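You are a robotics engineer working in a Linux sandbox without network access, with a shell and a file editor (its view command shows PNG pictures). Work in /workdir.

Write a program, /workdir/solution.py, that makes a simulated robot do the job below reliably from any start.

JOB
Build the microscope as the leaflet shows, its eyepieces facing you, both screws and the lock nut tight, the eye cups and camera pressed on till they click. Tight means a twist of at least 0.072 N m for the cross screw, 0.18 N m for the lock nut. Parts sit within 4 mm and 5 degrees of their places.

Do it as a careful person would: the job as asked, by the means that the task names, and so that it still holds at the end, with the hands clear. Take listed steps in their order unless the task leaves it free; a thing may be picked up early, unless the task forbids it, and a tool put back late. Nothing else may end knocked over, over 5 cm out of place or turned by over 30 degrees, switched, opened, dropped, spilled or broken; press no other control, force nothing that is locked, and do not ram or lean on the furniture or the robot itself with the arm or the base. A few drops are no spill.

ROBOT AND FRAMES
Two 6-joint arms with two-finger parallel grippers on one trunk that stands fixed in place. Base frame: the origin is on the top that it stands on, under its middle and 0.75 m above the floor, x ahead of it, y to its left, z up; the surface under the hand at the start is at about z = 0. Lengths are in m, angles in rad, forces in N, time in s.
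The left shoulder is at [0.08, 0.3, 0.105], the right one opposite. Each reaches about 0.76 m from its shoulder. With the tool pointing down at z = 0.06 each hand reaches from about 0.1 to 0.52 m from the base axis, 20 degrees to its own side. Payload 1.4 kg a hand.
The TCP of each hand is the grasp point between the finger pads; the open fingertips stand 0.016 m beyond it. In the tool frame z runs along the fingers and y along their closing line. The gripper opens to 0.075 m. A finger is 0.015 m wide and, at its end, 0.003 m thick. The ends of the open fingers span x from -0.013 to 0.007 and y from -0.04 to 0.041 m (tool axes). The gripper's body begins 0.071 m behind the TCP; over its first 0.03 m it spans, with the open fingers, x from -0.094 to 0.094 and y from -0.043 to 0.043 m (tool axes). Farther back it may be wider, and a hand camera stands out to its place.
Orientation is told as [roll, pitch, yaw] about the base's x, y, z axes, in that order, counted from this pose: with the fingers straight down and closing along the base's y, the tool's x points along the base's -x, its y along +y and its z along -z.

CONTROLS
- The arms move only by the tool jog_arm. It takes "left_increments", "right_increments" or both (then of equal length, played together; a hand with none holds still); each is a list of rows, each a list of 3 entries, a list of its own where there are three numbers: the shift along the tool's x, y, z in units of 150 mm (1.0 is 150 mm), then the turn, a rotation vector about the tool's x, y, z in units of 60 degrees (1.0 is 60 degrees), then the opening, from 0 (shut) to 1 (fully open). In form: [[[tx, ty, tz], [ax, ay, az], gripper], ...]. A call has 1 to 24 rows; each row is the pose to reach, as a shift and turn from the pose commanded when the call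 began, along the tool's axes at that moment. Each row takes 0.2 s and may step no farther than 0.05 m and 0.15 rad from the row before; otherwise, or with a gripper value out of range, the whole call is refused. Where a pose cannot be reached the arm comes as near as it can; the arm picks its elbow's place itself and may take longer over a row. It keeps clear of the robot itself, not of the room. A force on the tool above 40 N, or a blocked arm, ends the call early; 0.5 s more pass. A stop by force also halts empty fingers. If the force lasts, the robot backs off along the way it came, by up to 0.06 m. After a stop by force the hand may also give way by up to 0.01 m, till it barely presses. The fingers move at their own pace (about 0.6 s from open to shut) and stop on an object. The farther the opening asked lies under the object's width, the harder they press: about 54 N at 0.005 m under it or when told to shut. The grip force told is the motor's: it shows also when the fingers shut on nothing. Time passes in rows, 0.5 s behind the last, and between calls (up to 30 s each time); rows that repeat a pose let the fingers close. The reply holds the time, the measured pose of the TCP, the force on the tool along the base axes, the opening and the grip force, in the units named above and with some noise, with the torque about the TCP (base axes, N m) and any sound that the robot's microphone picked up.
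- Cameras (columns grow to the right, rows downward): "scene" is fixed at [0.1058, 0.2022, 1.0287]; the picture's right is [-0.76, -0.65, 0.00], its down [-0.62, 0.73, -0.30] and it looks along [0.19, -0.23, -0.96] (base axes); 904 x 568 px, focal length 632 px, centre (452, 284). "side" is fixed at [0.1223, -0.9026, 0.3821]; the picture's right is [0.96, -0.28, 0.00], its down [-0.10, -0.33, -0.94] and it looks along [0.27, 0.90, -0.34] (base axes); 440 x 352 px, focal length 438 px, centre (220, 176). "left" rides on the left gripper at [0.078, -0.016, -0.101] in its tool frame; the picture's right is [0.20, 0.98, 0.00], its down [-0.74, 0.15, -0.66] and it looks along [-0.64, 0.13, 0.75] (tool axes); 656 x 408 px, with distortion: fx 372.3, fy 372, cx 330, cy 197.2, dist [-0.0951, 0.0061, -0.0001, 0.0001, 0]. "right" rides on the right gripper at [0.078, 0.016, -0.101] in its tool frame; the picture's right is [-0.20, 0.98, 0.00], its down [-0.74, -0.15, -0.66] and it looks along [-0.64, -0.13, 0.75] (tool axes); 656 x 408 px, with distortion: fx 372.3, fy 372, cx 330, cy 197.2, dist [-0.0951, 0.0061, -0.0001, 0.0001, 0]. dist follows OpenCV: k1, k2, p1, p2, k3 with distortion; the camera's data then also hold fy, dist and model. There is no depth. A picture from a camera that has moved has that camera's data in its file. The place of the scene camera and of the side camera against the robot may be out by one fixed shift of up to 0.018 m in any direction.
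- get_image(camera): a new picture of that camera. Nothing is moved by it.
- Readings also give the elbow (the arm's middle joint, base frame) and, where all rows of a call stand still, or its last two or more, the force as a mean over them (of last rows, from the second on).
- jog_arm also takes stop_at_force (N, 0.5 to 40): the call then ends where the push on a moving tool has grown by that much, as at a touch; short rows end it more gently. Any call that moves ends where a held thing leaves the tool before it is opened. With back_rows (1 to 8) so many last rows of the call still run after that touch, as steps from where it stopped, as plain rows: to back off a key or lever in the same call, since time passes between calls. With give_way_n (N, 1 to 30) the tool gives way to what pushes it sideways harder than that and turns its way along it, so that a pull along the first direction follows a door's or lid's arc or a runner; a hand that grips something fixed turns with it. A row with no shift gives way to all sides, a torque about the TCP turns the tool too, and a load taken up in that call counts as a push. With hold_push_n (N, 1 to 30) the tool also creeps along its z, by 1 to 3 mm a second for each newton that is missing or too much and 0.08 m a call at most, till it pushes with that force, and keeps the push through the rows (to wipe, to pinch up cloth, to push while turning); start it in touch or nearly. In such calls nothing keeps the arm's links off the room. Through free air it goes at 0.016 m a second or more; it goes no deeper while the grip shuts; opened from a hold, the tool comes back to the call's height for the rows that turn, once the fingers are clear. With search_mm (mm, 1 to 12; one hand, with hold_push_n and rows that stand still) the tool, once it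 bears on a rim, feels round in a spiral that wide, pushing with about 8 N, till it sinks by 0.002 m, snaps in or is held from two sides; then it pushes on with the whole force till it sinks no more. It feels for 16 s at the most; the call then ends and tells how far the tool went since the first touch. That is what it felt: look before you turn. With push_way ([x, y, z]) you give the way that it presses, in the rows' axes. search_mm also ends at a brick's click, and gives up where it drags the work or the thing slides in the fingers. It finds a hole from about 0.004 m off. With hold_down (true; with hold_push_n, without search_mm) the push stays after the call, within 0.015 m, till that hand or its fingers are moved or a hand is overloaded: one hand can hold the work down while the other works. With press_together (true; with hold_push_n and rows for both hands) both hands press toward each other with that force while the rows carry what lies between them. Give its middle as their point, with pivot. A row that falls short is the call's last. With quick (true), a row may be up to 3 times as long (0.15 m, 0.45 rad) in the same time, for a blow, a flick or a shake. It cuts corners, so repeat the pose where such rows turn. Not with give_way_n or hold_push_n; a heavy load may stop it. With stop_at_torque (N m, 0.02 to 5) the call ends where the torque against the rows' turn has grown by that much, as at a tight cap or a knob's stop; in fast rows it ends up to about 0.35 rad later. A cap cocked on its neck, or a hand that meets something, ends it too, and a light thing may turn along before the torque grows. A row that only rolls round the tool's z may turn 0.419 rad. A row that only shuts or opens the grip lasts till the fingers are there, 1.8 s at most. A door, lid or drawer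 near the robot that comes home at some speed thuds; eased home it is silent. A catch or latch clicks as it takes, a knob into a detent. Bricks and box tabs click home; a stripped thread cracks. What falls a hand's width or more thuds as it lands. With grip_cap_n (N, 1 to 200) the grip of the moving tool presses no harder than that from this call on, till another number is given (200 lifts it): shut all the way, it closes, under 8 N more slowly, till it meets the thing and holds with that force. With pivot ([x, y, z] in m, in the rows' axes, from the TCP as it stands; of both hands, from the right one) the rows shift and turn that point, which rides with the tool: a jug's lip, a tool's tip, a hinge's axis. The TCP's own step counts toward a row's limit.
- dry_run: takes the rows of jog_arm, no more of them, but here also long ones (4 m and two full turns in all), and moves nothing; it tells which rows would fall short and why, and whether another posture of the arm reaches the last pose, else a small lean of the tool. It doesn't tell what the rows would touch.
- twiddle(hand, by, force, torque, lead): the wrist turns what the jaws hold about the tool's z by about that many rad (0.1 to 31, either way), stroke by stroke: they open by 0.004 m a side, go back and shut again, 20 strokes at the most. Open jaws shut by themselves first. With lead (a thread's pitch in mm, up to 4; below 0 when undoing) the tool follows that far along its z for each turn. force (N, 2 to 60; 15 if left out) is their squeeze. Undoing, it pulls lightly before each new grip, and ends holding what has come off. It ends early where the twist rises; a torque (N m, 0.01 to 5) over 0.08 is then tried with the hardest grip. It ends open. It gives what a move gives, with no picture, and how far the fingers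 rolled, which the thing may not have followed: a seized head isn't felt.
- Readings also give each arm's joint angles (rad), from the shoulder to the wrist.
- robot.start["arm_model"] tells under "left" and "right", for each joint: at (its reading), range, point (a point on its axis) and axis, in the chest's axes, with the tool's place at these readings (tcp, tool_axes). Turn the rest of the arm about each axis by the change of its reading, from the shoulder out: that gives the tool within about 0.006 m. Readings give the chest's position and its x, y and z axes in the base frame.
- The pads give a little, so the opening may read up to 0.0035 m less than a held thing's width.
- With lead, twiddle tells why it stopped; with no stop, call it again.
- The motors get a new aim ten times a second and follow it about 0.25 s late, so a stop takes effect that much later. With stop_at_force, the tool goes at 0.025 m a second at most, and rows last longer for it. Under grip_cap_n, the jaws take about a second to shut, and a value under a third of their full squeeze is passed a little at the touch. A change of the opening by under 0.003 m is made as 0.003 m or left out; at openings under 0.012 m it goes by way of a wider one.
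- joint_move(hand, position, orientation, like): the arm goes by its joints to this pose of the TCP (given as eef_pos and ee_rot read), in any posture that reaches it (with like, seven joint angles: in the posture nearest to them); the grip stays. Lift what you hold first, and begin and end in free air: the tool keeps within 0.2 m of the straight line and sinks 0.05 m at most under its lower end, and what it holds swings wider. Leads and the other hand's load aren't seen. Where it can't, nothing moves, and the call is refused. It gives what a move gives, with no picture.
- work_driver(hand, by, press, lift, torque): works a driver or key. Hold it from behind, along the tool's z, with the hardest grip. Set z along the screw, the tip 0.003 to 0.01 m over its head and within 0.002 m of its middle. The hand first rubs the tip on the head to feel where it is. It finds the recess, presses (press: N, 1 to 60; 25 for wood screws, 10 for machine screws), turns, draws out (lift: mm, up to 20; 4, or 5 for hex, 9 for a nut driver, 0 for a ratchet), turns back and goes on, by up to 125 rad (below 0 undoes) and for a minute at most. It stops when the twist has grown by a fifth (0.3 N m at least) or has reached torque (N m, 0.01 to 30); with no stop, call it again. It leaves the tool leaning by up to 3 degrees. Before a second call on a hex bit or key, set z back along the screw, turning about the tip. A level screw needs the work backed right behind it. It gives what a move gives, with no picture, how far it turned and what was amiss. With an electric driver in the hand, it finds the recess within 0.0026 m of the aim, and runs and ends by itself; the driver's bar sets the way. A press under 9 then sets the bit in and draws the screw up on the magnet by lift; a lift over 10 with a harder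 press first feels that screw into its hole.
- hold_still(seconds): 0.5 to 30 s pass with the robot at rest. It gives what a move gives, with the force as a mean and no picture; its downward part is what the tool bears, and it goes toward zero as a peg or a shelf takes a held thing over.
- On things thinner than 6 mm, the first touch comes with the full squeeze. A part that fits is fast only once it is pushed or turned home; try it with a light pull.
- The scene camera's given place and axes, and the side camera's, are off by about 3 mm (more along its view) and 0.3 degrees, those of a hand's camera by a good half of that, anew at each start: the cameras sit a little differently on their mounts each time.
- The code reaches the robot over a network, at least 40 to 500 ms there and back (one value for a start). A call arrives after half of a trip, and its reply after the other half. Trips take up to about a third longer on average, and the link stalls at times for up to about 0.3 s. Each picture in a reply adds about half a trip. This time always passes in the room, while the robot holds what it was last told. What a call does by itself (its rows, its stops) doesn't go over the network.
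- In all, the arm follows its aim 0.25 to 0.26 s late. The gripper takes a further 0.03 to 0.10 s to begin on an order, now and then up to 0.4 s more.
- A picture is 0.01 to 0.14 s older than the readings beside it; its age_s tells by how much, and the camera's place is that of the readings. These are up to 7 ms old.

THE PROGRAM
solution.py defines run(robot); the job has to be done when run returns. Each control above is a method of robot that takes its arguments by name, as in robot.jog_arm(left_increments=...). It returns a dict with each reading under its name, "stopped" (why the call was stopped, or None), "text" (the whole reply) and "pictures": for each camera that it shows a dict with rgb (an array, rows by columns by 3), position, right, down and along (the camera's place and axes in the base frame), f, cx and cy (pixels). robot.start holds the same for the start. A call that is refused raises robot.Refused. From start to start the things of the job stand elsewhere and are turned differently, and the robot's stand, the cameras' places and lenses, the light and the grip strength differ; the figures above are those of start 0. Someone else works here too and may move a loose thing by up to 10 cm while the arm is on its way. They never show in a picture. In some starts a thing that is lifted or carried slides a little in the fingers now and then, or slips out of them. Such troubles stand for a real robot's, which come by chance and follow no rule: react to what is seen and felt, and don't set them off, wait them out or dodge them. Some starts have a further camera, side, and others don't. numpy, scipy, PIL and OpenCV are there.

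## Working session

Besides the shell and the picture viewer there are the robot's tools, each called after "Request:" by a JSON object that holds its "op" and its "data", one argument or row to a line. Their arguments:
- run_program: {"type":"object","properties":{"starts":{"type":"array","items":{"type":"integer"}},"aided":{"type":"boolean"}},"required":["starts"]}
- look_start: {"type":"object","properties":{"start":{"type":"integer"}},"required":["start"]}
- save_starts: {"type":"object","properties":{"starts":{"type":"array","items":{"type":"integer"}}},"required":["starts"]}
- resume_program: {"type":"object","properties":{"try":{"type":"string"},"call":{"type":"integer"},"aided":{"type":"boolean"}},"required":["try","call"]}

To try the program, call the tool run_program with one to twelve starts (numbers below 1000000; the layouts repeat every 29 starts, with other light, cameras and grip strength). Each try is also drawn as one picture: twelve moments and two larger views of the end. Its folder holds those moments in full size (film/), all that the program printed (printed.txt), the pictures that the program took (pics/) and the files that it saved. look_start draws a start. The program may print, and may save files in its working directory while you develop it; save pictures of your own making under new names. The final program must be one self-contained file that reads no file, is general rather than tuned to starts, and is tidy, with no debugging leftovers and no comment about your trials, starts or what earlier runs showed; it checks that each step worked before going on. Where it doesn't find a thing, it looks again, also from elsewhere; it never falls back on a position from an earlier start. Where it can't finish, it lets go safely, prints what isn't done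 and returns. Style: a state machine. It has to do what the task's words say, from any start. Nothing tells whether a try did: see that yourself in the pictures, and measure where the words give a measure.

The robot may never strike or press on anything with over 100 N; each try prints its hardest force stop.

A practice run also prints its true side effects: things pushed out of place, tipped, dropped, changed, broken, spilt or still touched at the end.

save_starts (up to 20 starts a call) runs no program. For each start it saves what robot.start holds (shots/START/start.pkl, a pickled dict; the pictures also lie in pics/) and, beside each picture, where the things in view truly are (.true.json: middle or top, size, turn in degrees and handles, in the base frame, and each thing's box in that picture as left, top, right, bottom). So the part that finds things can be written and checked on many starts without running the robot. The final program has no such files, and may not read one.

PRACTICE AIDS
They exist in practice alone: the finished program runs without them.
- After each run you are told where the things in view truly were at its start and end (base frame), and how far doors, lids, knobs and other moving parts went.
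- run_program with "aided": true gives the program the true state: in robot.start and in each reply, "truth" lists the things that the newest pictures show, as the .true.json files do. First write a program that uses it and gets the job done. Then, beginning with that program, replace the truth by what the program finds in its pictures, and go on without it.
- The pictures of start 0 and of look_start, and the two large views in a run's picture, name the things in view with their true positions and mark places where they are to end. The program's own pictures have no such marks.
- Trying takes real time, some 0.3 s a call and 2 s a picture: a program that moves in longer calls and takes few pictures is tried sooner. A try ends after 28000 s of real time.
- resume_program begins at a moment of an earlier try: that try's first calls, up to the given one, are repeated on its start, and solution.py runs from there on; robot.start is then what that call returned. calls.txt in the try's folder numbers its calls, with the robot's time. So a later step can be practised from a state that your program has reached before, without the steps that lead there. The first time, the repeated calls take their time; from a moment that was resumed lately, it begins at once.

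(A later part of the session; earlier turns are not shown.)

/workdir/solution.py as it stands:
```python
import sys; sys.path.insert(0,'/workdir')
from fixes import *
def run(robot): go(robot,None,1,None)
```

```bash
cd /workdir; ls; wc -l src/*.py; cat rs.sh
```

```text
__pycache__
b0.pkl
b1.pkl
ba_14_0.pkl
ba_14_5.pkl
build.py
cu
dev.py
devlib.py
dims.json
dv.py
e1.py
exp1.py
exp10.py
exp11.py
exp2.py
exp3.py
exp9.py
f1.py
f2.py
f3.py
f4.py
f5.py
final.py
fitdev.py
fixes.py
lg.sh
mv.py
ov.py
pdev.py
pics
r16.sh
rs.sh
runs
shots
solution.py
src
start0
sub.py
t1.py
t10.py
t11.py
t12.py
t13.py
t14.py
t15.py
t16.py
t17.py
t18.py
t19.py
t2.py
t20.py
t21.py
t22.py
t23.py
t24.py
t25.py
t26.py
t27.py
t28.py
t29.py
t3.py
t30.py
t31.py
t32.py
t33.py
t34.py
t35.py
t36.py
t37.py
t38.py
t39.py
t4.py
t40.py
t41.py
t42.py
t43.py
t44.py
t45.py
t46.py
t47.py
t48.py
t49.py
t5.py
t50.py
t51.py
t52.py
t53.py
t54.py
t55.py
t56.py
t57.py
t6.py
t7.py
t8.py
t9.py
tab.py
v
views.pkl
vis.py
vt.py
   128 src/a_geom.py
   187 src/b_shape.py
   191 src/c_parts.py
   216 src/d_picture.py
   127 src/e_kin.py
   184 src/f_belief.py
   238 src/g_world.py
   243 src/h_find.py
   134 src/h_space.py
   290 src/i_plan.py
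   161 src/j_arm.py
   290 src/k_hands.py
   239 src/l_fit.py
   144 src/m_turn.py
    91 src/n_base.py
   233 src/o_job.py
  3096 total
#!/bin/sh
# rs.sh TRY CALL UPTO [fixname]: write a solution.py that resumes the job (TRY - = fresh)
if [ "$1" = - ]; then R=None; else R="('$1',$2)"; fi
printf "import sys; sys.path.insert(0,'/workdir')\nfrom fixes import *\ndef run(robot): go(robot,$R,$3,${4:-None})\n" > /workdir/solution.py
```

```bash
cd /workdir; for d in runs/063_start* runs/064_start*; do echo "$d $(grep -c . $d/log.txt) $(grep -E 'TROUBLE|Traceback' $d/log.txt | cut -c1-110 | head -3 | tr '\n' '|')"; done
```

```text
runs/063_start29 153 
runs/063_start30 138 
runs/063_start31 107 
runs/063_start32 129 
runs/063_start33 135 
runs/063_start34 111 
runs/063_start36 132 57 TROUBLE the stage disc is not home|
runs/063_start44 130 
runs/063_start45 128 
runs/063_start46 153 
runs/063_start47 111 
runs/064_start48 94 
runs/064_start49 102 
runs/064_start50 135 
runs/064_start51 108 
runs/064_start52 122 
runs/064_start53 151 
runs/064_start54 159 
runs/064_start55 110 
runs/064_start56 275 
runs/064_start57 142 
```

```bash
cd /workdir; cat src/c_parts.py src/h_space.py
```

```text
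from b_shape import *
# ---------------------------------------------------------------------------------------------
# The kit. Each part stands on its z = 0; its front is toward -y.

UP = np.array([0.0, 0, 1])
DOWN = np.diag([-1.0, 1, -1, 1])
LEANS = (0, 10, 20, 27, 33, 39, 45, 51, 57, 64, 72)


class Grip:
    """The tool's pose in a part's frame, and the width between the pads. They shut on a soft part only by squash."""

    def __init__(self, T, width, cost, lean, spot, squash):
        self.T, self.width, self.cost, self.lean, self.spot, self.squash = T, width, cost, lean, spot, squash

    def shifted(self, T):
        grip = copy.copy(self)
        grip.T = T
        return grip


def pinch(point, headings, width, cost=0.0, spots=((-1, 6),), leans=LEANS, frame=np.eye(4), squash=0.0):
    """Grips that close on a point of a part. A heading is the way the fingers lean; they close across it.

    A spot is the place (x, z) on the pads, in the tool frame, that meets the point."""
    return [Grip(frame @ mm(*point) @ rz(heading * DEG) @ ry(-lean * DEG) @ DOWN @ rz(flip) @ mm(-x, 0, -z),
                 width * MM, cost + 0.01 * z, lean, np.array([x, 0, z]) * MM, squash * MM)
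            for heading in headings for lean in leans for flip in (0, math.pi) for x, z in spots]


class Kind:
    """A kind of thing: its shape, how many turns leave it alike (0: all), its mass and its grips.

    gap is how near the fingers may come to other things when they take it."""

    def __init__(self, name, solids, folds, mass=0.0, grips=(), step=1.5, rests=(np.eye(4),), gap=0.8, blur=0.35):
        self.name, self.shape, self.folds, self.mass, self.gap = name, Shape(solids, step, blur), folds, mass, gap * MM
        self.grips, self.rests, self.colour = list(grips), rests, solids[0].colour
        self.colours = [2 * solid.colour + side for solid in solids[:2] for side in (0, 1)]
        self.turns = [rz(2 * math.pi * k / (folds or 24)) for k in range(folds or 24)]
        self.skin = np.vstack([solid.skin(6 * self.shape.step) for solid in solids])
        self.sizes = np.array([0.12 if self.colour in (STEEL, PINE) else 0.55, 2.0]) * self.shape.radius


def dots(z, d, x, y=0):
    """A pair of dark holes in a face."""
    return [Solid(BLACK, (z - 1, z + 0.05), d=d, at=(s * x, y), weight=3, ends=(1,)) for s in (1, -1)]


def sleeve(colour, height):
    return Solid(colour, (0, height), box=(36, 32), hole=(24.5, 20.5), bevel=0.6)


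SIDES, ENDS, ROUND = (90, -90), (0, 180), range(0, 360, 30)
TIPS = ((0, 12), (4, 12.5), (-3, 12.5))
CORNERS_OF_PADS = ((0, 13), (4, 13.5), (-3, 13.5))
LYING = mm(0, 0, 2.5) @ ry(83.5 * DEG)
OCULAR = mm(0, -43.5, 52) @ rx(45 * DEG)

BASE = Kind("base", [
    Solid(WHITE, (2.7, 18), box=(160, 200), corner=10.5, bevel=1.1),
    Solid(WHITE, (18, 21), d=69.5, bore=60.4, at=(0, -30), weight=0.5),
    Solid(WHITE, (18, 21), box=(91, 47), hole=(84.4, 40.3), at=(0, 60), weight=0.5), *dots(18, 4.2, 32, 60),
    *(Solid(GREY, (18, 28.8), d=5, at=(x, -6), bevel=1) for x in (46, -46))], 1, 1.0, step=2.5)
DISC = Kind("stage disc", [Solid(BLACK, (0, 7), d=60, bevel=0.5), Solid(BLACK, (3.1, 6.5), d=60.1, ends=(-1,))], 0, 0.03,
            pinch((0, 0, 4), [0], 60, spots=((0, 13.7), (4, 14), (-3, 14))))
CLIP = Kind("stage clip", [
    Solid(STEEL, (0, 17), d=12, bevel=0.4), Solid(BLACK, (16, 17.05), d=4.8, weight=2, ends=(1,)),
    Solid(STEEL, (7.4, 8.2), box=(29, 8.1), at=(19.5, 0), ends=(1,))], 1, 0.01,
    pinch((0, 0, 11), ENDS, 12, spots=((0, 9),)) + pinch((0, 0, 14), ROUND, 12, 0.3, TIPS[:1]), step=1)
COLUMN = Kind("column", [
    Solid(STEEL, (0, 8), box=(84, 40), bevel=0.3, ends=(1,)), Solid(STEEL, (8, 165.5), box=(24, 20), bevel=0.4),
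    Solid(STEEL, (165.5, 178.6), d=7.5, bevel=0.8), *dots(8, 5.2, 32)], 2, 0.4,
    [g for z, cost in ((150, 1.2), (115, 0.9), (80, 0.2), (50, 0))
     for g in pinch((0, 0, z), [0], 20, cost) + pinch((0, 0, z), [90], 24, cost)], step=2)
SCREW = Kind("screw", [Solid(STEEL, (0, 15), d=5, bevel=0.6), Solid(STEEL, (15, 18.9), d=8.6, bevel=0.9)], 0, 0.004,
             pinch((0, 0, 16.7), [0], 8.6, spots=CORNERS_OF_PADS, leans=LEANS + (83.5, 95, 105, 115, 125, 135))
             + pinch((9.4, 0, 3.2), [90], 19, 2.0, ((0, 13.8), (5, 14.2), (-4, 14.2)), frame=inv(LYING)),
             step=0.8, rests=[LYING], gap=-0.3, blur=0.9)
LONG = Kind("long spacer", [sleeve(BLACK, 70)], 2, 0.06,
            [g for ahead in (0, -8) for g in pinch((ahead, 0, 60), [0], 32) + pinch((0, ahead, 60), [90], 36)])
LAMP = Kind("ring lamp", [
    sleeve(GREY, 20), Solid(GREY, (0, 13.5), box=(22, 32), at=(0, -31.5), bevel=0.5),
    Solid(GREY, (0, 16), d=90, bore=56, at=(0, -90), bevel=0.5),
    Solid(YELLOW, (15, 16.1), d=78, bore=68, at=(0, -90), weight=0.6)], 1, 0.15,
    [g for y in (-4, -10) for g in pinch((0, y, 13), SIDES, 36, spots=((0, 9),), leans=LEANS + (16, 24))]
    + [g for x in (36.5, -36.5) for g in pinch((x, -90, 10), SIDES, 17, 1.0, ((0, 10),))]
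    + pinch((0, -126.5, 10), ENDS, 17, 1.5, ((0, 10),)), step=2)
SHORT = Kind("short spacer", [sleeve(RED, 20)], 2, 0.02,
             [g for ahead in (0, -8) for point, heading, width in (((ahead, 0, 13), 0, 32), ((0, ahead, 13), 90, 36))
              for g in pinch(point, [heading], width, spots=((-1, 9),))])
FOCUS = Kind("focus arm", [
    sleeve(WHITE, 50), Solid(WHITE, (0, 46), box=(38, 39), at=(0, -36.7), bevel=3),
    Solid(WHITE, (0, 15.8), d=64, bore=51, at=(0, -90), bevel=0.5),
    *(Solid(BLACK, (18.8, 33), d=32.4, frame=mm(0, -36.8, 24.3) @ ry(a * DEG), bevel=1) for a in SIDES)], 1, 0.25,
    pinch((0, -37, 27), SIDES, 66, spots=((-1, 4),)) + pinch((0, -2, 38), SIDES, 36, 0.2))
NUT = Kind("lock nut", [Solid(BLACK, (0, 17), d=32.3, bevel=1)], 0, 0.02, pinch((0, 0, 9), [0], 32, spots=((0, 11),)))
BARREL = Kind("zoom barrel", [
    Solid(BLACK, (0, 43.7), d=49.3, bevel=1), Solid(WHITE, (43.7, 56), d=58.3, bevel=0.5),
    Solid(BLACK, (56, 74.2), d=58.6, bevel=0.3), Solid(WHITE, (74.2, 91.5), d=58.3, bevel=2),
    Solid(STEEL, (91.5, 101.8), d=35.8, bevel=1), Solid(LENS, (101, 101.9), d=23.7, ends=(1,))], 0, 0.3,
    pinch((0, 0, 78), [0], 58))
HEAD = Kind("binocular head", [
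    Solid(WHITE, (0, 37.8), box=(56.5, 52.5), at=(0, 6.5), bevel=2), Solid(STEEL, (37.8, 47.7), d=20, at=(0, 14.5), bevel=1),
    Solid(WHITE, (-48, -28), box=(92, 27), frame=OCULAR, bevel=2), Solid(WHITE, (0, 18), box=(56.4, 20), at=(0, -23.5), bevel=1),
    *(Solid(BLACK, (-28, 0), d=28.2, bore=23.6, at=(x, 0), frame=OCULAR, bevel=0.3) for x in (31, -31))], 1, 0.25,
    pinch((0, 18, 27), SIDES, 56) + pinch((0, 14.5, 43.5), ROUND, 20, 0.5, TIPS[:1])
    + [g for x in (31, -31) for g in pinch((x, 0, -14), ROUND, 28.2, 2.5, leans=(0, 20, 39, 57, 75, 90), frame=OCULAR)])
EYEPIECE = Kind("eyepiece", [
    Solid(STEEL, (0, 20), d=23, bevel=0.6), Solid(BLACK, (20, 44.3), d=27.6, bevel=1.2),
    Solid(YELLOW, (25.2, 27.8), d=27.9, weight=0.5), Solid(LENS, (43, 44.5), d=18, ends=(1,))], 0, 0.03,
    pinch((0, 0, 34), [0], 27.6))
CUP = Kind("eye cup", [Solid(BLUE, (0, 16), d=34, bore=27.7, bevel=1), Solid(BLUE, (10, 12), d=28.6, bore=19.6)], 0, 0.01,
           pinch((0, 0, 9), [0], 34, spots=((0, 10),), squash=2.7), blur=0.6)
TUBE = Kind("camera tube", [Solid(STEEL, (0, 33.7), d=30, bevel=1), Solid(BLACK, (33.7, 41), d=21.6, bevel=1)], 0, 0.04,
            pinch((0, 0, 23), [0], 30))
CAMERA = Kind("camera", [
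    Solid(BLUE, (8, 44.5), box=(40.6, 40.6), bevel=2), Solid(BLACK, (0, 8), d=30, bevel=0.5),
    Solid(BLACK, (43, 44.6), box=(15.8, 5.7), weight=2, ends=(1,))], 2, 0.05, pinch((0, 0, 30), (0, 90), 40))

BLOCK = Kind("wooden block", [Solid(PINE, (0, 11.3), box=(64, 24), bevel=0.4), *dots(11.3, 4.9, 18)], 2)
LEAFLET = Kind("leaflet", [Solid(PAPER, (0, 297), box=(2, 420), frame=ry(30 * DEG)),
                           Solid(PAPER, (0, 1.5), box=(150, 420), at=(80, 0), weight=0)], 1, step=6)
STAND = Shape([Solid(BLACK, (0, 40), d=120), Solid(BLACK, (0, 900), d=50)], 50)
ARM_FOOT = Shape([Solid(BLACK, (0, 22), box=(80, 204)), Solid(BLACK, (0, 150), d=110)], 50)
FOOT_ZONE = Shape([Solid(BLACK, (0, 58), box=(66, 202)), Solid(BLACK, (0, 116), d=126)], 50)


class Thread:
    """A thread's travel and pitch, the twist that shows it is tight, the squeeze, and the fingertips' height on its head."""

    def __init__(self, travel, pitch, twist, squeeze, over):
        self.travel, self.pitch, self.twist, self.squeeze, self.over = travel * MM, pitch * MM, twist, squeeze, over * MM


class Step:
    """A part's place on another one, how deep it goes into or over it, and how far short the hand may let go.

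    A part that spins is free to turn in its seat. One with a tilt goes in edge first."""

    def __init__(self, name, kind, carrier, seat, depth, short=0.0, thread=None, clicks=False, spins=False, tilt=0.0):
        self.name, self.kind, self.carrier, self.seat, self.tilt = name, kind, carrier, seat, tilt * DEG
        self.depth, self.short, self.thread, self.clicks, self.spins = depth * MM, short * MM, thread, clicks, spins
        self.highest = thread.travel + 4 * MM if thread else 3.5 * MM if clicks else 2.2 * MM
        self.play = spread(0.25 * MM, np.array([0.3, 0.3, 4 if spins else 0.7 if kind.folds else 0.1]))

    def offset(self, thing):
        """How far a thing on the carrier is off its place."""
        return min((twist(inv(self.seat @ turn) @ thing.local) for turn in self.kind.turns), key=lambda x: abs(x[5]))

    def place(self, thing, carrier):
        """Takes a part to lie about as it does when it is let go in its seat."""
        A = adjoint(pose(thing.shape.centre))
        doubt = A @ spread(1.5 * MM, np.array([2, 2, 3 if self.kind.folds else 0.1])) @ A.T
        thing.reset(carrier, self.seat @ shift(0, 0, self.thread.travel if self.thread else 0), doubt)
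        thing.known, thing.play = True, self.play

    def is_home(self, thing):
        offset = self.offset(thing)
        return offset[2] < self.highest and norm(offset[:2]) < 3 * MM and norm(offset[3:5]) < (12 if self.thread else 4) * DEG

    def seat_in_belief(self, thing):
        """Takes a part to sit as it should. One that spins keeps the heading that was seen."""
        heading, doubt = 0.0, self.play.copy()
        if self.spins:
            heading, doubt[5, 5] = self.offset(thing)[5], thing.doubt(thing.parent)[5, 5]
        thing.reset(thing.parent, self.seat @ rz(heading), doubt)


SWING = math.atan2(24, 46)
STEPS = [
    Step("stage disc", DISC, "base", mm(0, -30, 18), 3, 2.3, tilt=4),
    Step("left clip", CLIP, "base", mm(-46, -6, 18) @ rz(-SWING), 11, spins=True),
    Step("right clip", CLIP, "base", mm(46, -6, 18) @ rz(math.pi + SWING), 11, spins=True),
    Step("column", COLUMN, "base", mm(0, 60, 18), 3),
    Step("left screw", SCREW, "base", mm(-32, 60, 11), 15, 7.5, Thread(5, 0.8, 0.08, 55, -1.6)),
    Step("right screw", SCREW, "base", mm(32, 60, 11), 15, 7.5, Thread(5, 0.8, 0.08, 55, -1.6)),
    Step("long spacer", LONG, "column", mm(0, 0, 8), 157.5),
    Step("ring lamp", LAMP, "column", mm(0, 0, 78), 87.5),
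    Step("short spacer", SHORT, "column", mm(0, 0, 98), 67.5),
    Step("focus arm", FOCUS, "column", mm(0, 0, 118), 47.5),
    Step("lock nut", NUT, "column", mm(0, 0, 168), 10.6, 9, Thread(9, 1.25, 0.2, 25, 4)),
    Step("zoom barrel", BARREL, "focus arm", mm(0, -90, -28), 44),
    Step("binocular head", HEAD, "zoom barrel", mm(0, 0, 91.7), 10, spins=True),
    Step("left eyepiece", EYEPIECE, "binocular head", OCULAR @ mm(-31, 0, -20), 20),
    Step("right eyepiece", EYEPIECE, "binocular head", OCULAR @ mm(31, 0, -20), 20),
    Step("left eye cup", CUP, "binocular head", OCULAR @ mm(-31, 0, 16), 8, clicks=True),
    Step("right eye cup", CUP, "binocular head", OCULAR @ mm(31, 0, 16), 8, clicks=True),
    Step("camera tube", TUBE, "binocular head", mm(0, 14.5, 37.8), 10),
    Step("camera", CAMERA, "binocular head", mm(0, 14.5, 71.5), 7.5, clicks=True, spins=True),
]
from h_find import *
# ---------------------------------------------------------------------------------------------
# Keeping clear of things, and paths round them.

FAR, ROOMY = 0.03, 0.014
OPEN_HAND = {hand: hand_balls(hand, 75 * MM) for hand in HANDS}
PARK = {"right": np.array([-1.2, -0.3, 1.6, 1.0, 0, 0]), "left": np.array([1.2, -0.3, 1.6, 1.0, 0, 0])}


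class Space:
    """What one arm has to keep clear of: the table up to a floor, these (shape, pose) pairs and the other arm."""

    def __init__(self, world, hand, bodies, parked=False, floor=0.0):
        self.tool, other = world.tools[hand], world.tools[OTHER[hand]]
        self.table, self.floor, self.rng = world.table, floor, world.rng
        frames = other.frames(PARK[other.hand] if parked else other.q)
        self.other = np.vstack([arm_balls(frames), [*apply(frames[5], (-0.02, 0, -0.07)), 0.11]])
        self.bodies = [(shape, inv(T)) for shape, T in [*bodies, *ROBOT]]
        self.centres = np.array([apply(inv(back), shape.centre) for shape, back in self.bodies])
        self.radii = np.array([shape.radius for shape, _ in self.bodies])

    def distances(self, balls, count=None):
        """How far each ball is from the first count bodies, up to FAR."""
        P, r = balls[:, :3], balls[:, 3]
        d = np.minimum(self.table.distances(P) - r, FAR)
        middle = (P.min(0) + P.max(0)) / 2
        reach = (np.linalg.norm(P - middle, axis=1) + r).max() + FAR
        for k in np.flatnonzero((np.linalg.norm(self.centres - middle, axis=1) < self.radii + reach)[:count]):
            shape, back = self.bodies[k]
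            outside = np.maximum(np.abs(apply(back, P) - shape.centre) - (shape.high - shape.centre), 0)
            j = np.flatnonzero(np.sqrt((outside * outside).sum(1)) - r < d)
            if len(j):
                d[j] = np.minimum(d[j], shape.distance(apply(back, P[j])) - r[j])
        for *centre, radius in self.other[np.linalg.norm(self.other[:, :3] - middle, axis=1) < self.other[:, 3] + reach]:
            d = np.minimum(d, np.linalg.norm(P - centre, axis=1) - r - radius - 0.01)
        return d

    def from_feet(self, T):
        """The robot keeps its hand out of a zone round each arm's foot, and reckons with open fingers for that."""
        foot = ROOT["left" if T[1, 3] > 0 else "right"] * (1, 1, 0)
        if norm(T[:3, 3] - foot) > 0.32:
            return FAR
        balls = moved(T, OPEN_HAND[self.tool.hand])
        return (FOOT_ZONE.distance(balls[:, :3] - foot) - balls[:, 3]).min()

    def gaps(self, q, opening, load=None, T=None):
        """The clearance of the fingers with their load, that of the rest of the arm, and the height over the floor."""
        frames = self.tool.frames(q)
        balls = hand_balls(self.tool.hand, opening)
        if load is not None:
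            balls = np.vstack([np.c_[load, np.zeros(len(load))], balls])
        T = frames[5] if T is None else T
        balls = moved(T, balls)
        d, n = self.distances(balls), len(PALM[self.tool.hand])
        arm = arm_balls(frames)
        hand = moved(frames[5], PALM[self.tool.hand][-7:])
        own = np.linalg.norm(hand[:, None, :3] - arm[:8, :3], axis=2) - hand[:, 3:] - arm[:8, 3] + 0.01
        stretch = frames[0][:3, 0] @ (frames[4][:3, 3] - frames[0][:3, 3]) - 0.04
        body = min(d[-n:].min(), self.distances(arm[2:], -2).min(), own.min(), stretch, self.from_feet(T))
        return d[:-n].min(), body, (balls[:, 2] - balls[:, 3]).min() - self.floor

    def retreat(self, q, opening, load):
        """Joint steps along the shortest straight way out of a tight place. The tool tilts where a joint is at its end."""
        T, gaps = forward(self.tool.hand, q), np.array(self.gaps(q, opening, load))
        low, high, found = np.minimum(q, JOINT_LOW + 0.05), np.maximum(q, JOINT_HIGH - 0.05), []
        for way in (-T[:3, 2], unit(UP - T[:3, 2]), UP, unit(-T[:3, 2] * (1, 1, 0))) if gaps[:2].min() < ROOMY else ():
            steps = [q]
            while len(steps) < 15:
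                p, X = steps[-1], pose(way * 0.012 * len(steps)) @ T
                for _ in range(3):
                    J, error = joint_motions(self.tool.hand, p), twist(inv(forward(self.tool.hand, p)) @ X)
                    scale = np.array([1, 1, 1, 0.05, 0.05, 0.05])
                    step = np.linalg.lstsq(J * scale[:, None], error * scale, rcond=None)[0]
                    J[:, (p + step < low) | (p + step > high)] = 0
                    p = p + np.linalg.lstsq(J * scale[:, None], error * scale, rcond=None)[0]
                now = np.array(self.gaps(p, opening, load))
                if (now < np.minimum(gaps - 1.5 * MM, ROOMY)).any() or np.abs(p - steps[-1]).max() > 0.15 or joint_room(p) < 0:
                    break
                steps.append(p)
                if now[:2].min() > ROOMY:
                    found.append(steps[1:])
                    break
        return min(found, key=len, default=[])

    def path(self, start, goal, opening, load=None):
        """Joint waypoints from start to goal, or None."""
        direct = self.route(start, goal, opening, load, 0)
        if direct:
            return direct
        first, last = ([q] + self.retreat(q, opening, load) for q in (start, goal))
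        middle = self.route(first[-1], last[-1], opening, load, 600)
        return middle and first[1:] + middle + last[-2::-1]

    def route(self, start, goal, opening, load, attempts):
        """Grows random trees from both ends till they meet. The room asked for grows with the distance from the ends."""
        ends = np.array([start, goal])
        tight = np.array([self.gaps(q, opening, load) for q in ends]) - 0.5 * MM

        def free(q):
            away = np.abs(ends - q).max(1, keepdims=True)
            return (self.gaps(q, opening, load) >= np.minimum(tight + 0.04 * away, ROOMY).min(0)).all()

        def joined(a, b):
            n = int(np.abs(b - a) @ (0.5, 0.5, 0.4, 0.25, 0.2, 0.13) / 0.012) + 1
            return all(free(a + (b - a) * (k + 1) / n) for k in sorted(range(n), key=lambda k: -((k + 1) & -(k + 1))))

        if joined(start, goal):
            return [goal]
        rng, trees = self.rng, ([(start, None)], [(goal, None)])
        for attempt in range(attempts):
            side = attempt % 2
            here, there = (tree[rng.integers(len(tree))][0] for tree in (trees[side], trees[1 - side]))
            aim = here + (there - here) * rng.uniform(0, 0.7)
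            aim = aim + rng.normal((0, -0.15, -0.1, -0.1, 0, 0), 0.08 + attempt / 400)
            aim, tips = np.clip(aim, JOINT_LOW + 0.08, JOINT_HIGH - 0.08), []
            for tree in (trees[side], trees[1 - side]):
                node = min(tree, key=lambda node: norm(node[0] - aim))
                if not joined(node[0], aim):
                    break
                tips.append((aim, node))
                tree.append(tips[-1])
            if len(tips) == 2:
                first, second = (chain(tip) for tip in tips[::1 - 2 * side])
                points = first[::-1] + second[1:]
                kept = [0]
                while kept[-1] < len(points) - 1:
                    i = kept[-1]
                    kept.append(next(j for j in range(len(points) - 1, i, -1) if j == i + 1 or joined(points[i], points[j])))
                return [points[i] for i in kept[1:]]
        return None


def chain(node):
    return [node[0]] + (chain(node[1]) if node[1] else [])
```

```bash
cd /workdir; cat src/i_plan.py
```

```text
from h_space import *
# ---------------------------------------------------------------------------------------------
# Choosing grips, and places on the table to change them.

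STANDOFFS = (40 * MM, 55 * MM, 70 * MM)
BODY_GAP, JOINT_GAP = 4 * MM, 0.07
LOW_POINTS = np.array([(x * MM, y * MM, z * MM, 1) for x, z in ((7, 16), (-6, 16), (-94, -59), (90, -100)) for y in (3, -3)]).T


class Stance:
    """A hand at a part: the part's pose, the grip, the way and length by which the open hand comes and goes, and its poses."""

    def __init__(self, hand, T, grip, way, standoff, opening, poses, cost):
        self.hand, self.T, self.grip, self.way, self.standoff, self.opening, self.poses = hand, T, grip, way, standoff, opening, poses
        self.cost = cost + grip.cost + 0.15 * (hand == "left")

    def against(self, thing):
        """The same stance, taken as a grip on this thing in its present pose."""
        stance = copy.copy(self)
        stance.grip, stance.T = self.grip.shifted(inv(thing.T) @ self.T @ self.grip.T), thing.T
        return stance


def cheapest(options):
    return sorted(filter(None, options), key=lambda option: option.cost)


@functools.lru_cache(None)
def sound_grips(kind):
    """The grips in which nothing but the pads meets the part."""
    def sound(grip):
        balls = moved(grip.T, hand_balls("right", grip.width + 2.5 * MM))
        d = kind.shape.distance(balls[:, :3]) - balls[:, 3] * (balls[:, 3] > 5 * MM)
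        return d.min() > 0 and d[2 * len(FINGER):].min() > BODY_GAP
    return [grip for grip in kind.grips if sound(grip)]


class Planner:
    """Plans the handling of one thing. The things in ignored count as taken away."""

    def __init__(self, world, thing, ignored=()):
        self.world, self.thing, self.kind = world, thing, thing.kind
        self.others = [(t.shape, t.T) for t in world.known() if t is not thing and t not in ignored]
        self.spaces = {hand: Space(world, hand, self.others, True) for hand in HANDS}
        self.grips = sound_grips(self.kind)

    def strain(self, hand, T):
        """What a tool pose costs the joints; infinite where they don't reach it."""
        q = self.world.tools[hand].rough_joints(T)
        room = joint_room(q)
        if room < JOINT_GAP or self.world.refuses(hand, q):
            return math.inf
        return 0.03 / room + 0.1 * abs(q[4]) + 0.05 * abs(q[5]) + 0.2 * max(1.1 - q[2], 0)

    def near(self, hand, T):
        return norm(apply(T, self.kind.shape.centre) - ROOT[hand]) < 0.76 + self.kind.shape.radius

    def crowding(self, hand, poses, opening, margin=-math.inf):
        """What the nearness of things costs along these tool poses; infinite where the hand meets one."""
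        space, worst = self.spaces[hand], 0.0
        for T in poses:
            q = space.tool.rough_joints(T)
            if joint_room(q) < JOINT_GAP - 0.03:
                return math.inf
            finger, body, _ = space.gaps(q, opening, T=T)
            if finger < max(self.kind.gap, margin) or body < max(BODY_GAP, margin):
                return math.inf
            worst = max(worst, 0.3 * MM / (finger - self.kind.gap + 0.8 * MM) + 3 * MM / body)
        return worst

    def allows(self, stance, poses):
        """Whether the open hand of a stance reaches these tool poses and has room there."""
        return all(self.strain(stance.hand, T) < math.inf for T in poses) and self.crowding(stance.hand, poses, stance.opening) < math.inf

    def reaches(self, hand, T, grip, rise):
        """The part's like poses in which a hand reaches a grip over the table, with the strain; the easiest first."""
        poses = T @ np.array(self.kind.turns)
        tips = (poses @ grip.T)[:, 2] @ (LOW_POINTS + np.outer((0, grip.width / 2, 0, 0), np.sign(LOW_POINTS[1])))
        found = []
        for P in poses[tips.min(1) > self.kind.gap - 0.5 * MM]:
            strain = self.strain(hand, P @ grip.T)
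            if strain < math.inf:
                found.append((strain + self.strain(hand, pose(rise) @ P @ grip.T), P))
        return sorted((option for option in found if option[0] < math.inf), key=lambda option: option[0])

    def stance(self, hand, T, grip, rise, options=None):
        """The best way to stand at the part in pose T, from where it can be raised by the vector rise."""
        for strain, P in options or self.reaches(hand, T, grip, rise):
            tool = P @ grip.T
            lifted = [pose(rise * s) @ tool for s in np.linspace(0, 1, int(norm(rise) / 0.02) + 2)]
            cost = self.crowding(hand, lifted, grip.width)
            for gape in (16 * MM, 7 * MM) if cost < math.inf else ():
                opening = min(grip.width + gape, 75 * MM)
                for way in (-tool[:3, 2], unit(UP - tool[:3, 2]), UP):
                    standoff, poses, coming = self.approach(hand, P, tool, way, opening)
                    if coming < math.inf:
                        return Stance(hand, P, grip, way, standoff, opening, lifted + poses, strain / 2 + max(cost, coming) + 2 * MM / gape)
        return None

    def approach(self, hand, P, tool, way, opening):
        """The length, poses and cost of a straight way from the part to where the open hand has room to arrive."""
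        def gap(X):
            balls = moved(inv(P) @ X, hand_balls(hand, opening))
            return (self.kind.shape.distance(balls[:, :3]) - balls[:, 3]).min()

        for standoff in STANDOFFS:
            poses = [pose(way * standoff * s) @ tool for s in (0, 0.3, 0.6, 1)]
            if gap(poses[-1]) > 11 * MM:
                cost = self.crowding(hand, poses, opening) if all(gap(X) > 1.5 * MM for X in poses[:-1]) else math.inf
                if cost == math.inf or self.crowding(hand, poses[-1:], opening, 7 * MM) < math.inf:
                    return standoff, poses, cost
        return 0.0, [], math.inf

    def picks(self, hand, T, grips, most, rise=UP * HOVER):
        """Up to so many stances from which the part in pose T can be lifted, the best first."""
        found = []
        reached = [(grip, self.reaches(hand, T, grip, rise)) for grip in grips if self.near(hand, T)]
        for grip, options in sorted((r for r in reached if r[1]), key=lambda r: r[0].cost + r[1][0][0] / 2):
            found += filter(None, [self.stance(hand, T, grip, rise, options)])
            if len(found) == most:
                break
        return cheapest(found)

    def all_picks(self):
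        return cheapest(s for hand in HANDS for s in self.picks(hand, self.thing.T, self.grips, 8, self.thing.rise))

    def in_place(self):
        """The stances at a part that is only to be turned or pressed where it sits."""
        return cheapest(s for hand in HANDS for s in self.picks(hand, self.thing.T, self.grips, 16, UP * MM))

    def blindness(self, stance, step):
        """How unsure the hand's camera leaves the end of a part that hangs over its seat."""
        T = stance.T @ shift(0, 0, step.depth - step.short + 4 * MM)
        tool, picture = T @ stance.grip.T, self.world.blank(stance.hand, stance.grip.width)
        back = inv(tool @ MOUNT[stance.hand])
        bodies = [(self.kind.shape, T)] + [(t.shape, t.T) for t in self.world.built()]
        seen, firmness = [(shape, back @ X) for shape, X in bodies], np.zeros((2, 6, 6))
        for k, (shape, X) in enumerate(seen):
            if picture.may_show(apply(X, shape.centre), shape.radius):
                edges = Edges(picture, seen, k)
                J = edges.jacobian(picture, X) @ adjoint(inv(bodies[k][1]) @ T)
                firmness[min(k, 1)] += (J.T * edges.weight * edges.plain) @ J * 0.2
        A = adjoint(inv(T) @ tool)
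        priors = [A @ spread(metres, degrees) @ A.T for metres, degrees in ((1 * MM, 2), (2 * MM, 0.5))]
        doubt = sum(np.linalg.inv(np.linalg.inv(P) + H) for P, H in zip(priors, firmness))
        return math.sqrt(doubt[0, 0] + doubt[1, 1])

    def fittings(self, hand, seat, step, grips):
        """The stances at which the part can be brought home to its seat, the best first."""
        rise = seat[:3, 2] * (step.depth - step.short + HOVER)
        found = list(filter(None, [self.stance(hand, seat @ shift(0, 0, step.short), grip, rise) for grip in grips if self.near(hand, seat)]))
        for stance in found:
            stance.blind = self.blindness(stance, step)
            stance.cost += stance.blind / MM
        return cheapest(found)

    def spots(self, near):
        """Free places on the table, the nearest to a point and the roomiest first."""
        size = min(self.kind.shape.high[:2] - self.kind.shape.centre[:2])
        points = self.world.table.clear_points(size + 0.015)
        balls = np.c_[points[:, :2], np.full(len(points), 0.08), np.zeros(len(points))]
        room = np.full(len(points), 0.09)
        for shape, T in self.others + ROBOT:
            for z in (0.004, 0.03):
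                balls[:, 2] = z
                room = np.minimum(room, shape.distance(apply(inv(T), balls[:, :3])) + (0.0 if shape.high[2] > 0.03 else 0.01))
        order = np.argsort(np.linalg.norm(points[:, :2] - near[:2], axis=1) - 3 * room)
        spots = []
        for p in points[order[room[order] > size + 0.02]]:
            if all(norm(p - other) > 0.035 for other in spots):
                spots.append(p)
        return spots

    def rests(self, spot):
        """The poses in which the part can stand on a spot with room round it."""
        count = 12 // (self.kind.folds or (1 if self.kind.rests[0][2, 2] < 0.9 else 12))
        centre = self.kind.shape.centre * (1, 1, 0)
        poses = [pose(spot) @ rz(k * math.pi / 6) @ self.kind.rests[0] @ pose(-centre) for k in range(count)]
        skin = np.c_[self.kind.skin, np.zeros(len(self.kind.skin))]
        return [T for T in poses if self.spaces["right"].distances(moved(shift(0, 0, 0.02) @ T, skin)).min() > 0.012
                and min(shape.distance(apply(inv(X) @ T, self.kind.skin)).min() for shape, X in self.others) > 0.012]

    def transfer(self, picks, spots, onward=()):
        """An errand that sets the part down on a spot, such that it can be taken from there for one of the onward stances."""
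        for spot in spots[:60]:
            found = []
            for T in self.rests(spot):
                puts = ((pick, self.stance(pick.hand, T, pick.grip, UP * HOVER)) for pick in picks)
                later = cheapest(s for hand in HANDS for s in self.picks(hand, T, [o.grip for o in onward if o.hand == hand], 1))
                pick, put = next((pair for pair in puts if pair[1]), (None, None)) if later or not onward else (None, None)
                if put:
                    found.append(Errand(self.thing, pick, put, False, sum(s.cost for s in later[:1])))
            if found:
                return cheapest(found)[0]
        return None


class Errand:
    """A thing to pick up, and the stance in which it is fitted or else set down."""

    def __init__(self, thing, pick, goal, fits, cost=0.0):
        self.thing, self.pick, self.goal, self.fits, self.cost = thing, pick, goal, fits, pick.cost + goal.cost + cost


class Fetching:
    """Chooses the next errand for a step: the fitting itself, a change of grip, or clearing something away."""

    def __init__(self, world, step, carrier):
        self.world, self.step, self.seat = world, step, carrier.T @ step.seat
        self.loose = world.movable()
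        self.planners = [Planner(world, thing) for thing in self.loose if thing.kind is step.kind]

    def fittings(self, planner):
        return cheapest(s for hand in HANDS for s in planner.fittings(hand, self.seat, self.step, planner.grips))

    def direct(self, planner, fittings):
        goals = {(s.hand, s.grip): s for s in fittings}
        return cheapest(Errand(planner.thing, pick, goals[hand, pick.grip], True) for hand in HANDS
                        for pick in planner.picks(hand, planner.thing.T, [s.grip for s in fittings if s.hand == hand], 6, planner.thing.rise))

    def regrip(self, planner, onward):
        spots = planner.spots((planner.thing.T[:3, 3] + self.world.base.T[:3, 3]) / 2)
        return cheapest([planner.transfer(planner.all_picks, spots, onward)] if planner.all_picks else [])

    def errand(self, choosy):
        """A choosy search changes the grip where that gives a clearly better fitting."""
        fittings = [self.fittings(planner) for planner in self.planners]
        if not any(fittings):
            return clearing(self.world, self.fittings(Planner(self.world, self.planners[0].thing, self.loose)))
        for slack in (0.6, math.inf) if choosy else (math.inf,):
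            for way in (self.direct, self.regrip):
                found = cheapest(errand for planner, options in zip(self.planners, fittings) if options
                                 for errand in way(planner, [s for s in options if s.cost < options[0].cost + slack]))
                if found:
                    return found[0]
        for planner in self.planners:
            errand = clearing(self.world, Planner(self.world, planner.thing, self.loose).all_picks, [planner.thing])
            if errand:
                return errand
        return None


def turning_stance(world, thing, angle):
    """A stance from which a part can be turned in its seat: at the part itself, or at an eye cup on it."""
    riders = [t for t in world.built() if t.parent is thing]
    later = Planner(world, thing, riders)
    for handle in [t for t in riders if t.kind is CUP] + [thing]:
        for stance in Planner(world, handle).in_place():
            stance = stance.against(thing)
            poses = [thing.T @ rz(angle * s) @ inv(thing.T) @ X for s in (0.5, 1.1) for X in stance.poses[-4::3]]
            if (handle is thing or abs(stance.grip.T[0, 1]) > 0.8) and later.allows(stance, poses):
                return stance
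    return None


def clearing(world, stances, kept=(), depth=2):
    """An errand that takes a part out of the way of one of these stances."""
    options = []
    for stance in stances:
        tool = world.tools[stance.hand]
        balls = np.vstack([tool.balls(tool.rough_joints(T), stance.opening) for T in stance.poses])
        things = [t for t in world.movable() if t not in kept and touches(t, balls, BODY_GAP)]
        if things:
            options.append((len(things) + 0.5 * stance.cost, things, balls))
    for _, things, balls in sorted(options, key=lambda option: option[0])[:4]:
        errand = removal(world, things, balls, kept, depth)
        if errand:
            return errand
    return None


def touches(thing, balls, gap):
    return (thing.shape.distance(apply(inv(thing.T), balls[:, :3])) - balls[:, 3]).min() < gap


def removal(world, things, balls, kept=(), depth=2):
    """An errand that moves one of these things to where it is clear of the balls, or that makes room for doing so."""
    for thing in things:
        planner, size = Planner(world, thing), thing.shape.radius + 0.02
        low = np.vstack([balls[balls[:, 2] - balls[:, 3] < thing.shape.high[2] + 0.02][::5], (*world.base.T[:3, 3], 0.15)])
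        spots = [p for p in planner.spots(thing.T[:3, 3]) if (np.linalg.norm(low[:, :2] - p[:2], axis=1) - low[:, 3]).min() > size]
        errand = planner.all_picks and planner.transfer(planner.all_picks, spots)
        if errand:
            return errand
    for thing in things if depth else ():
        errand = clearing(world, Planner(world, thing, world.movable()).all_picks, [*kept, thing], depth - 1)
        if errand:
            return errand
    return None
```

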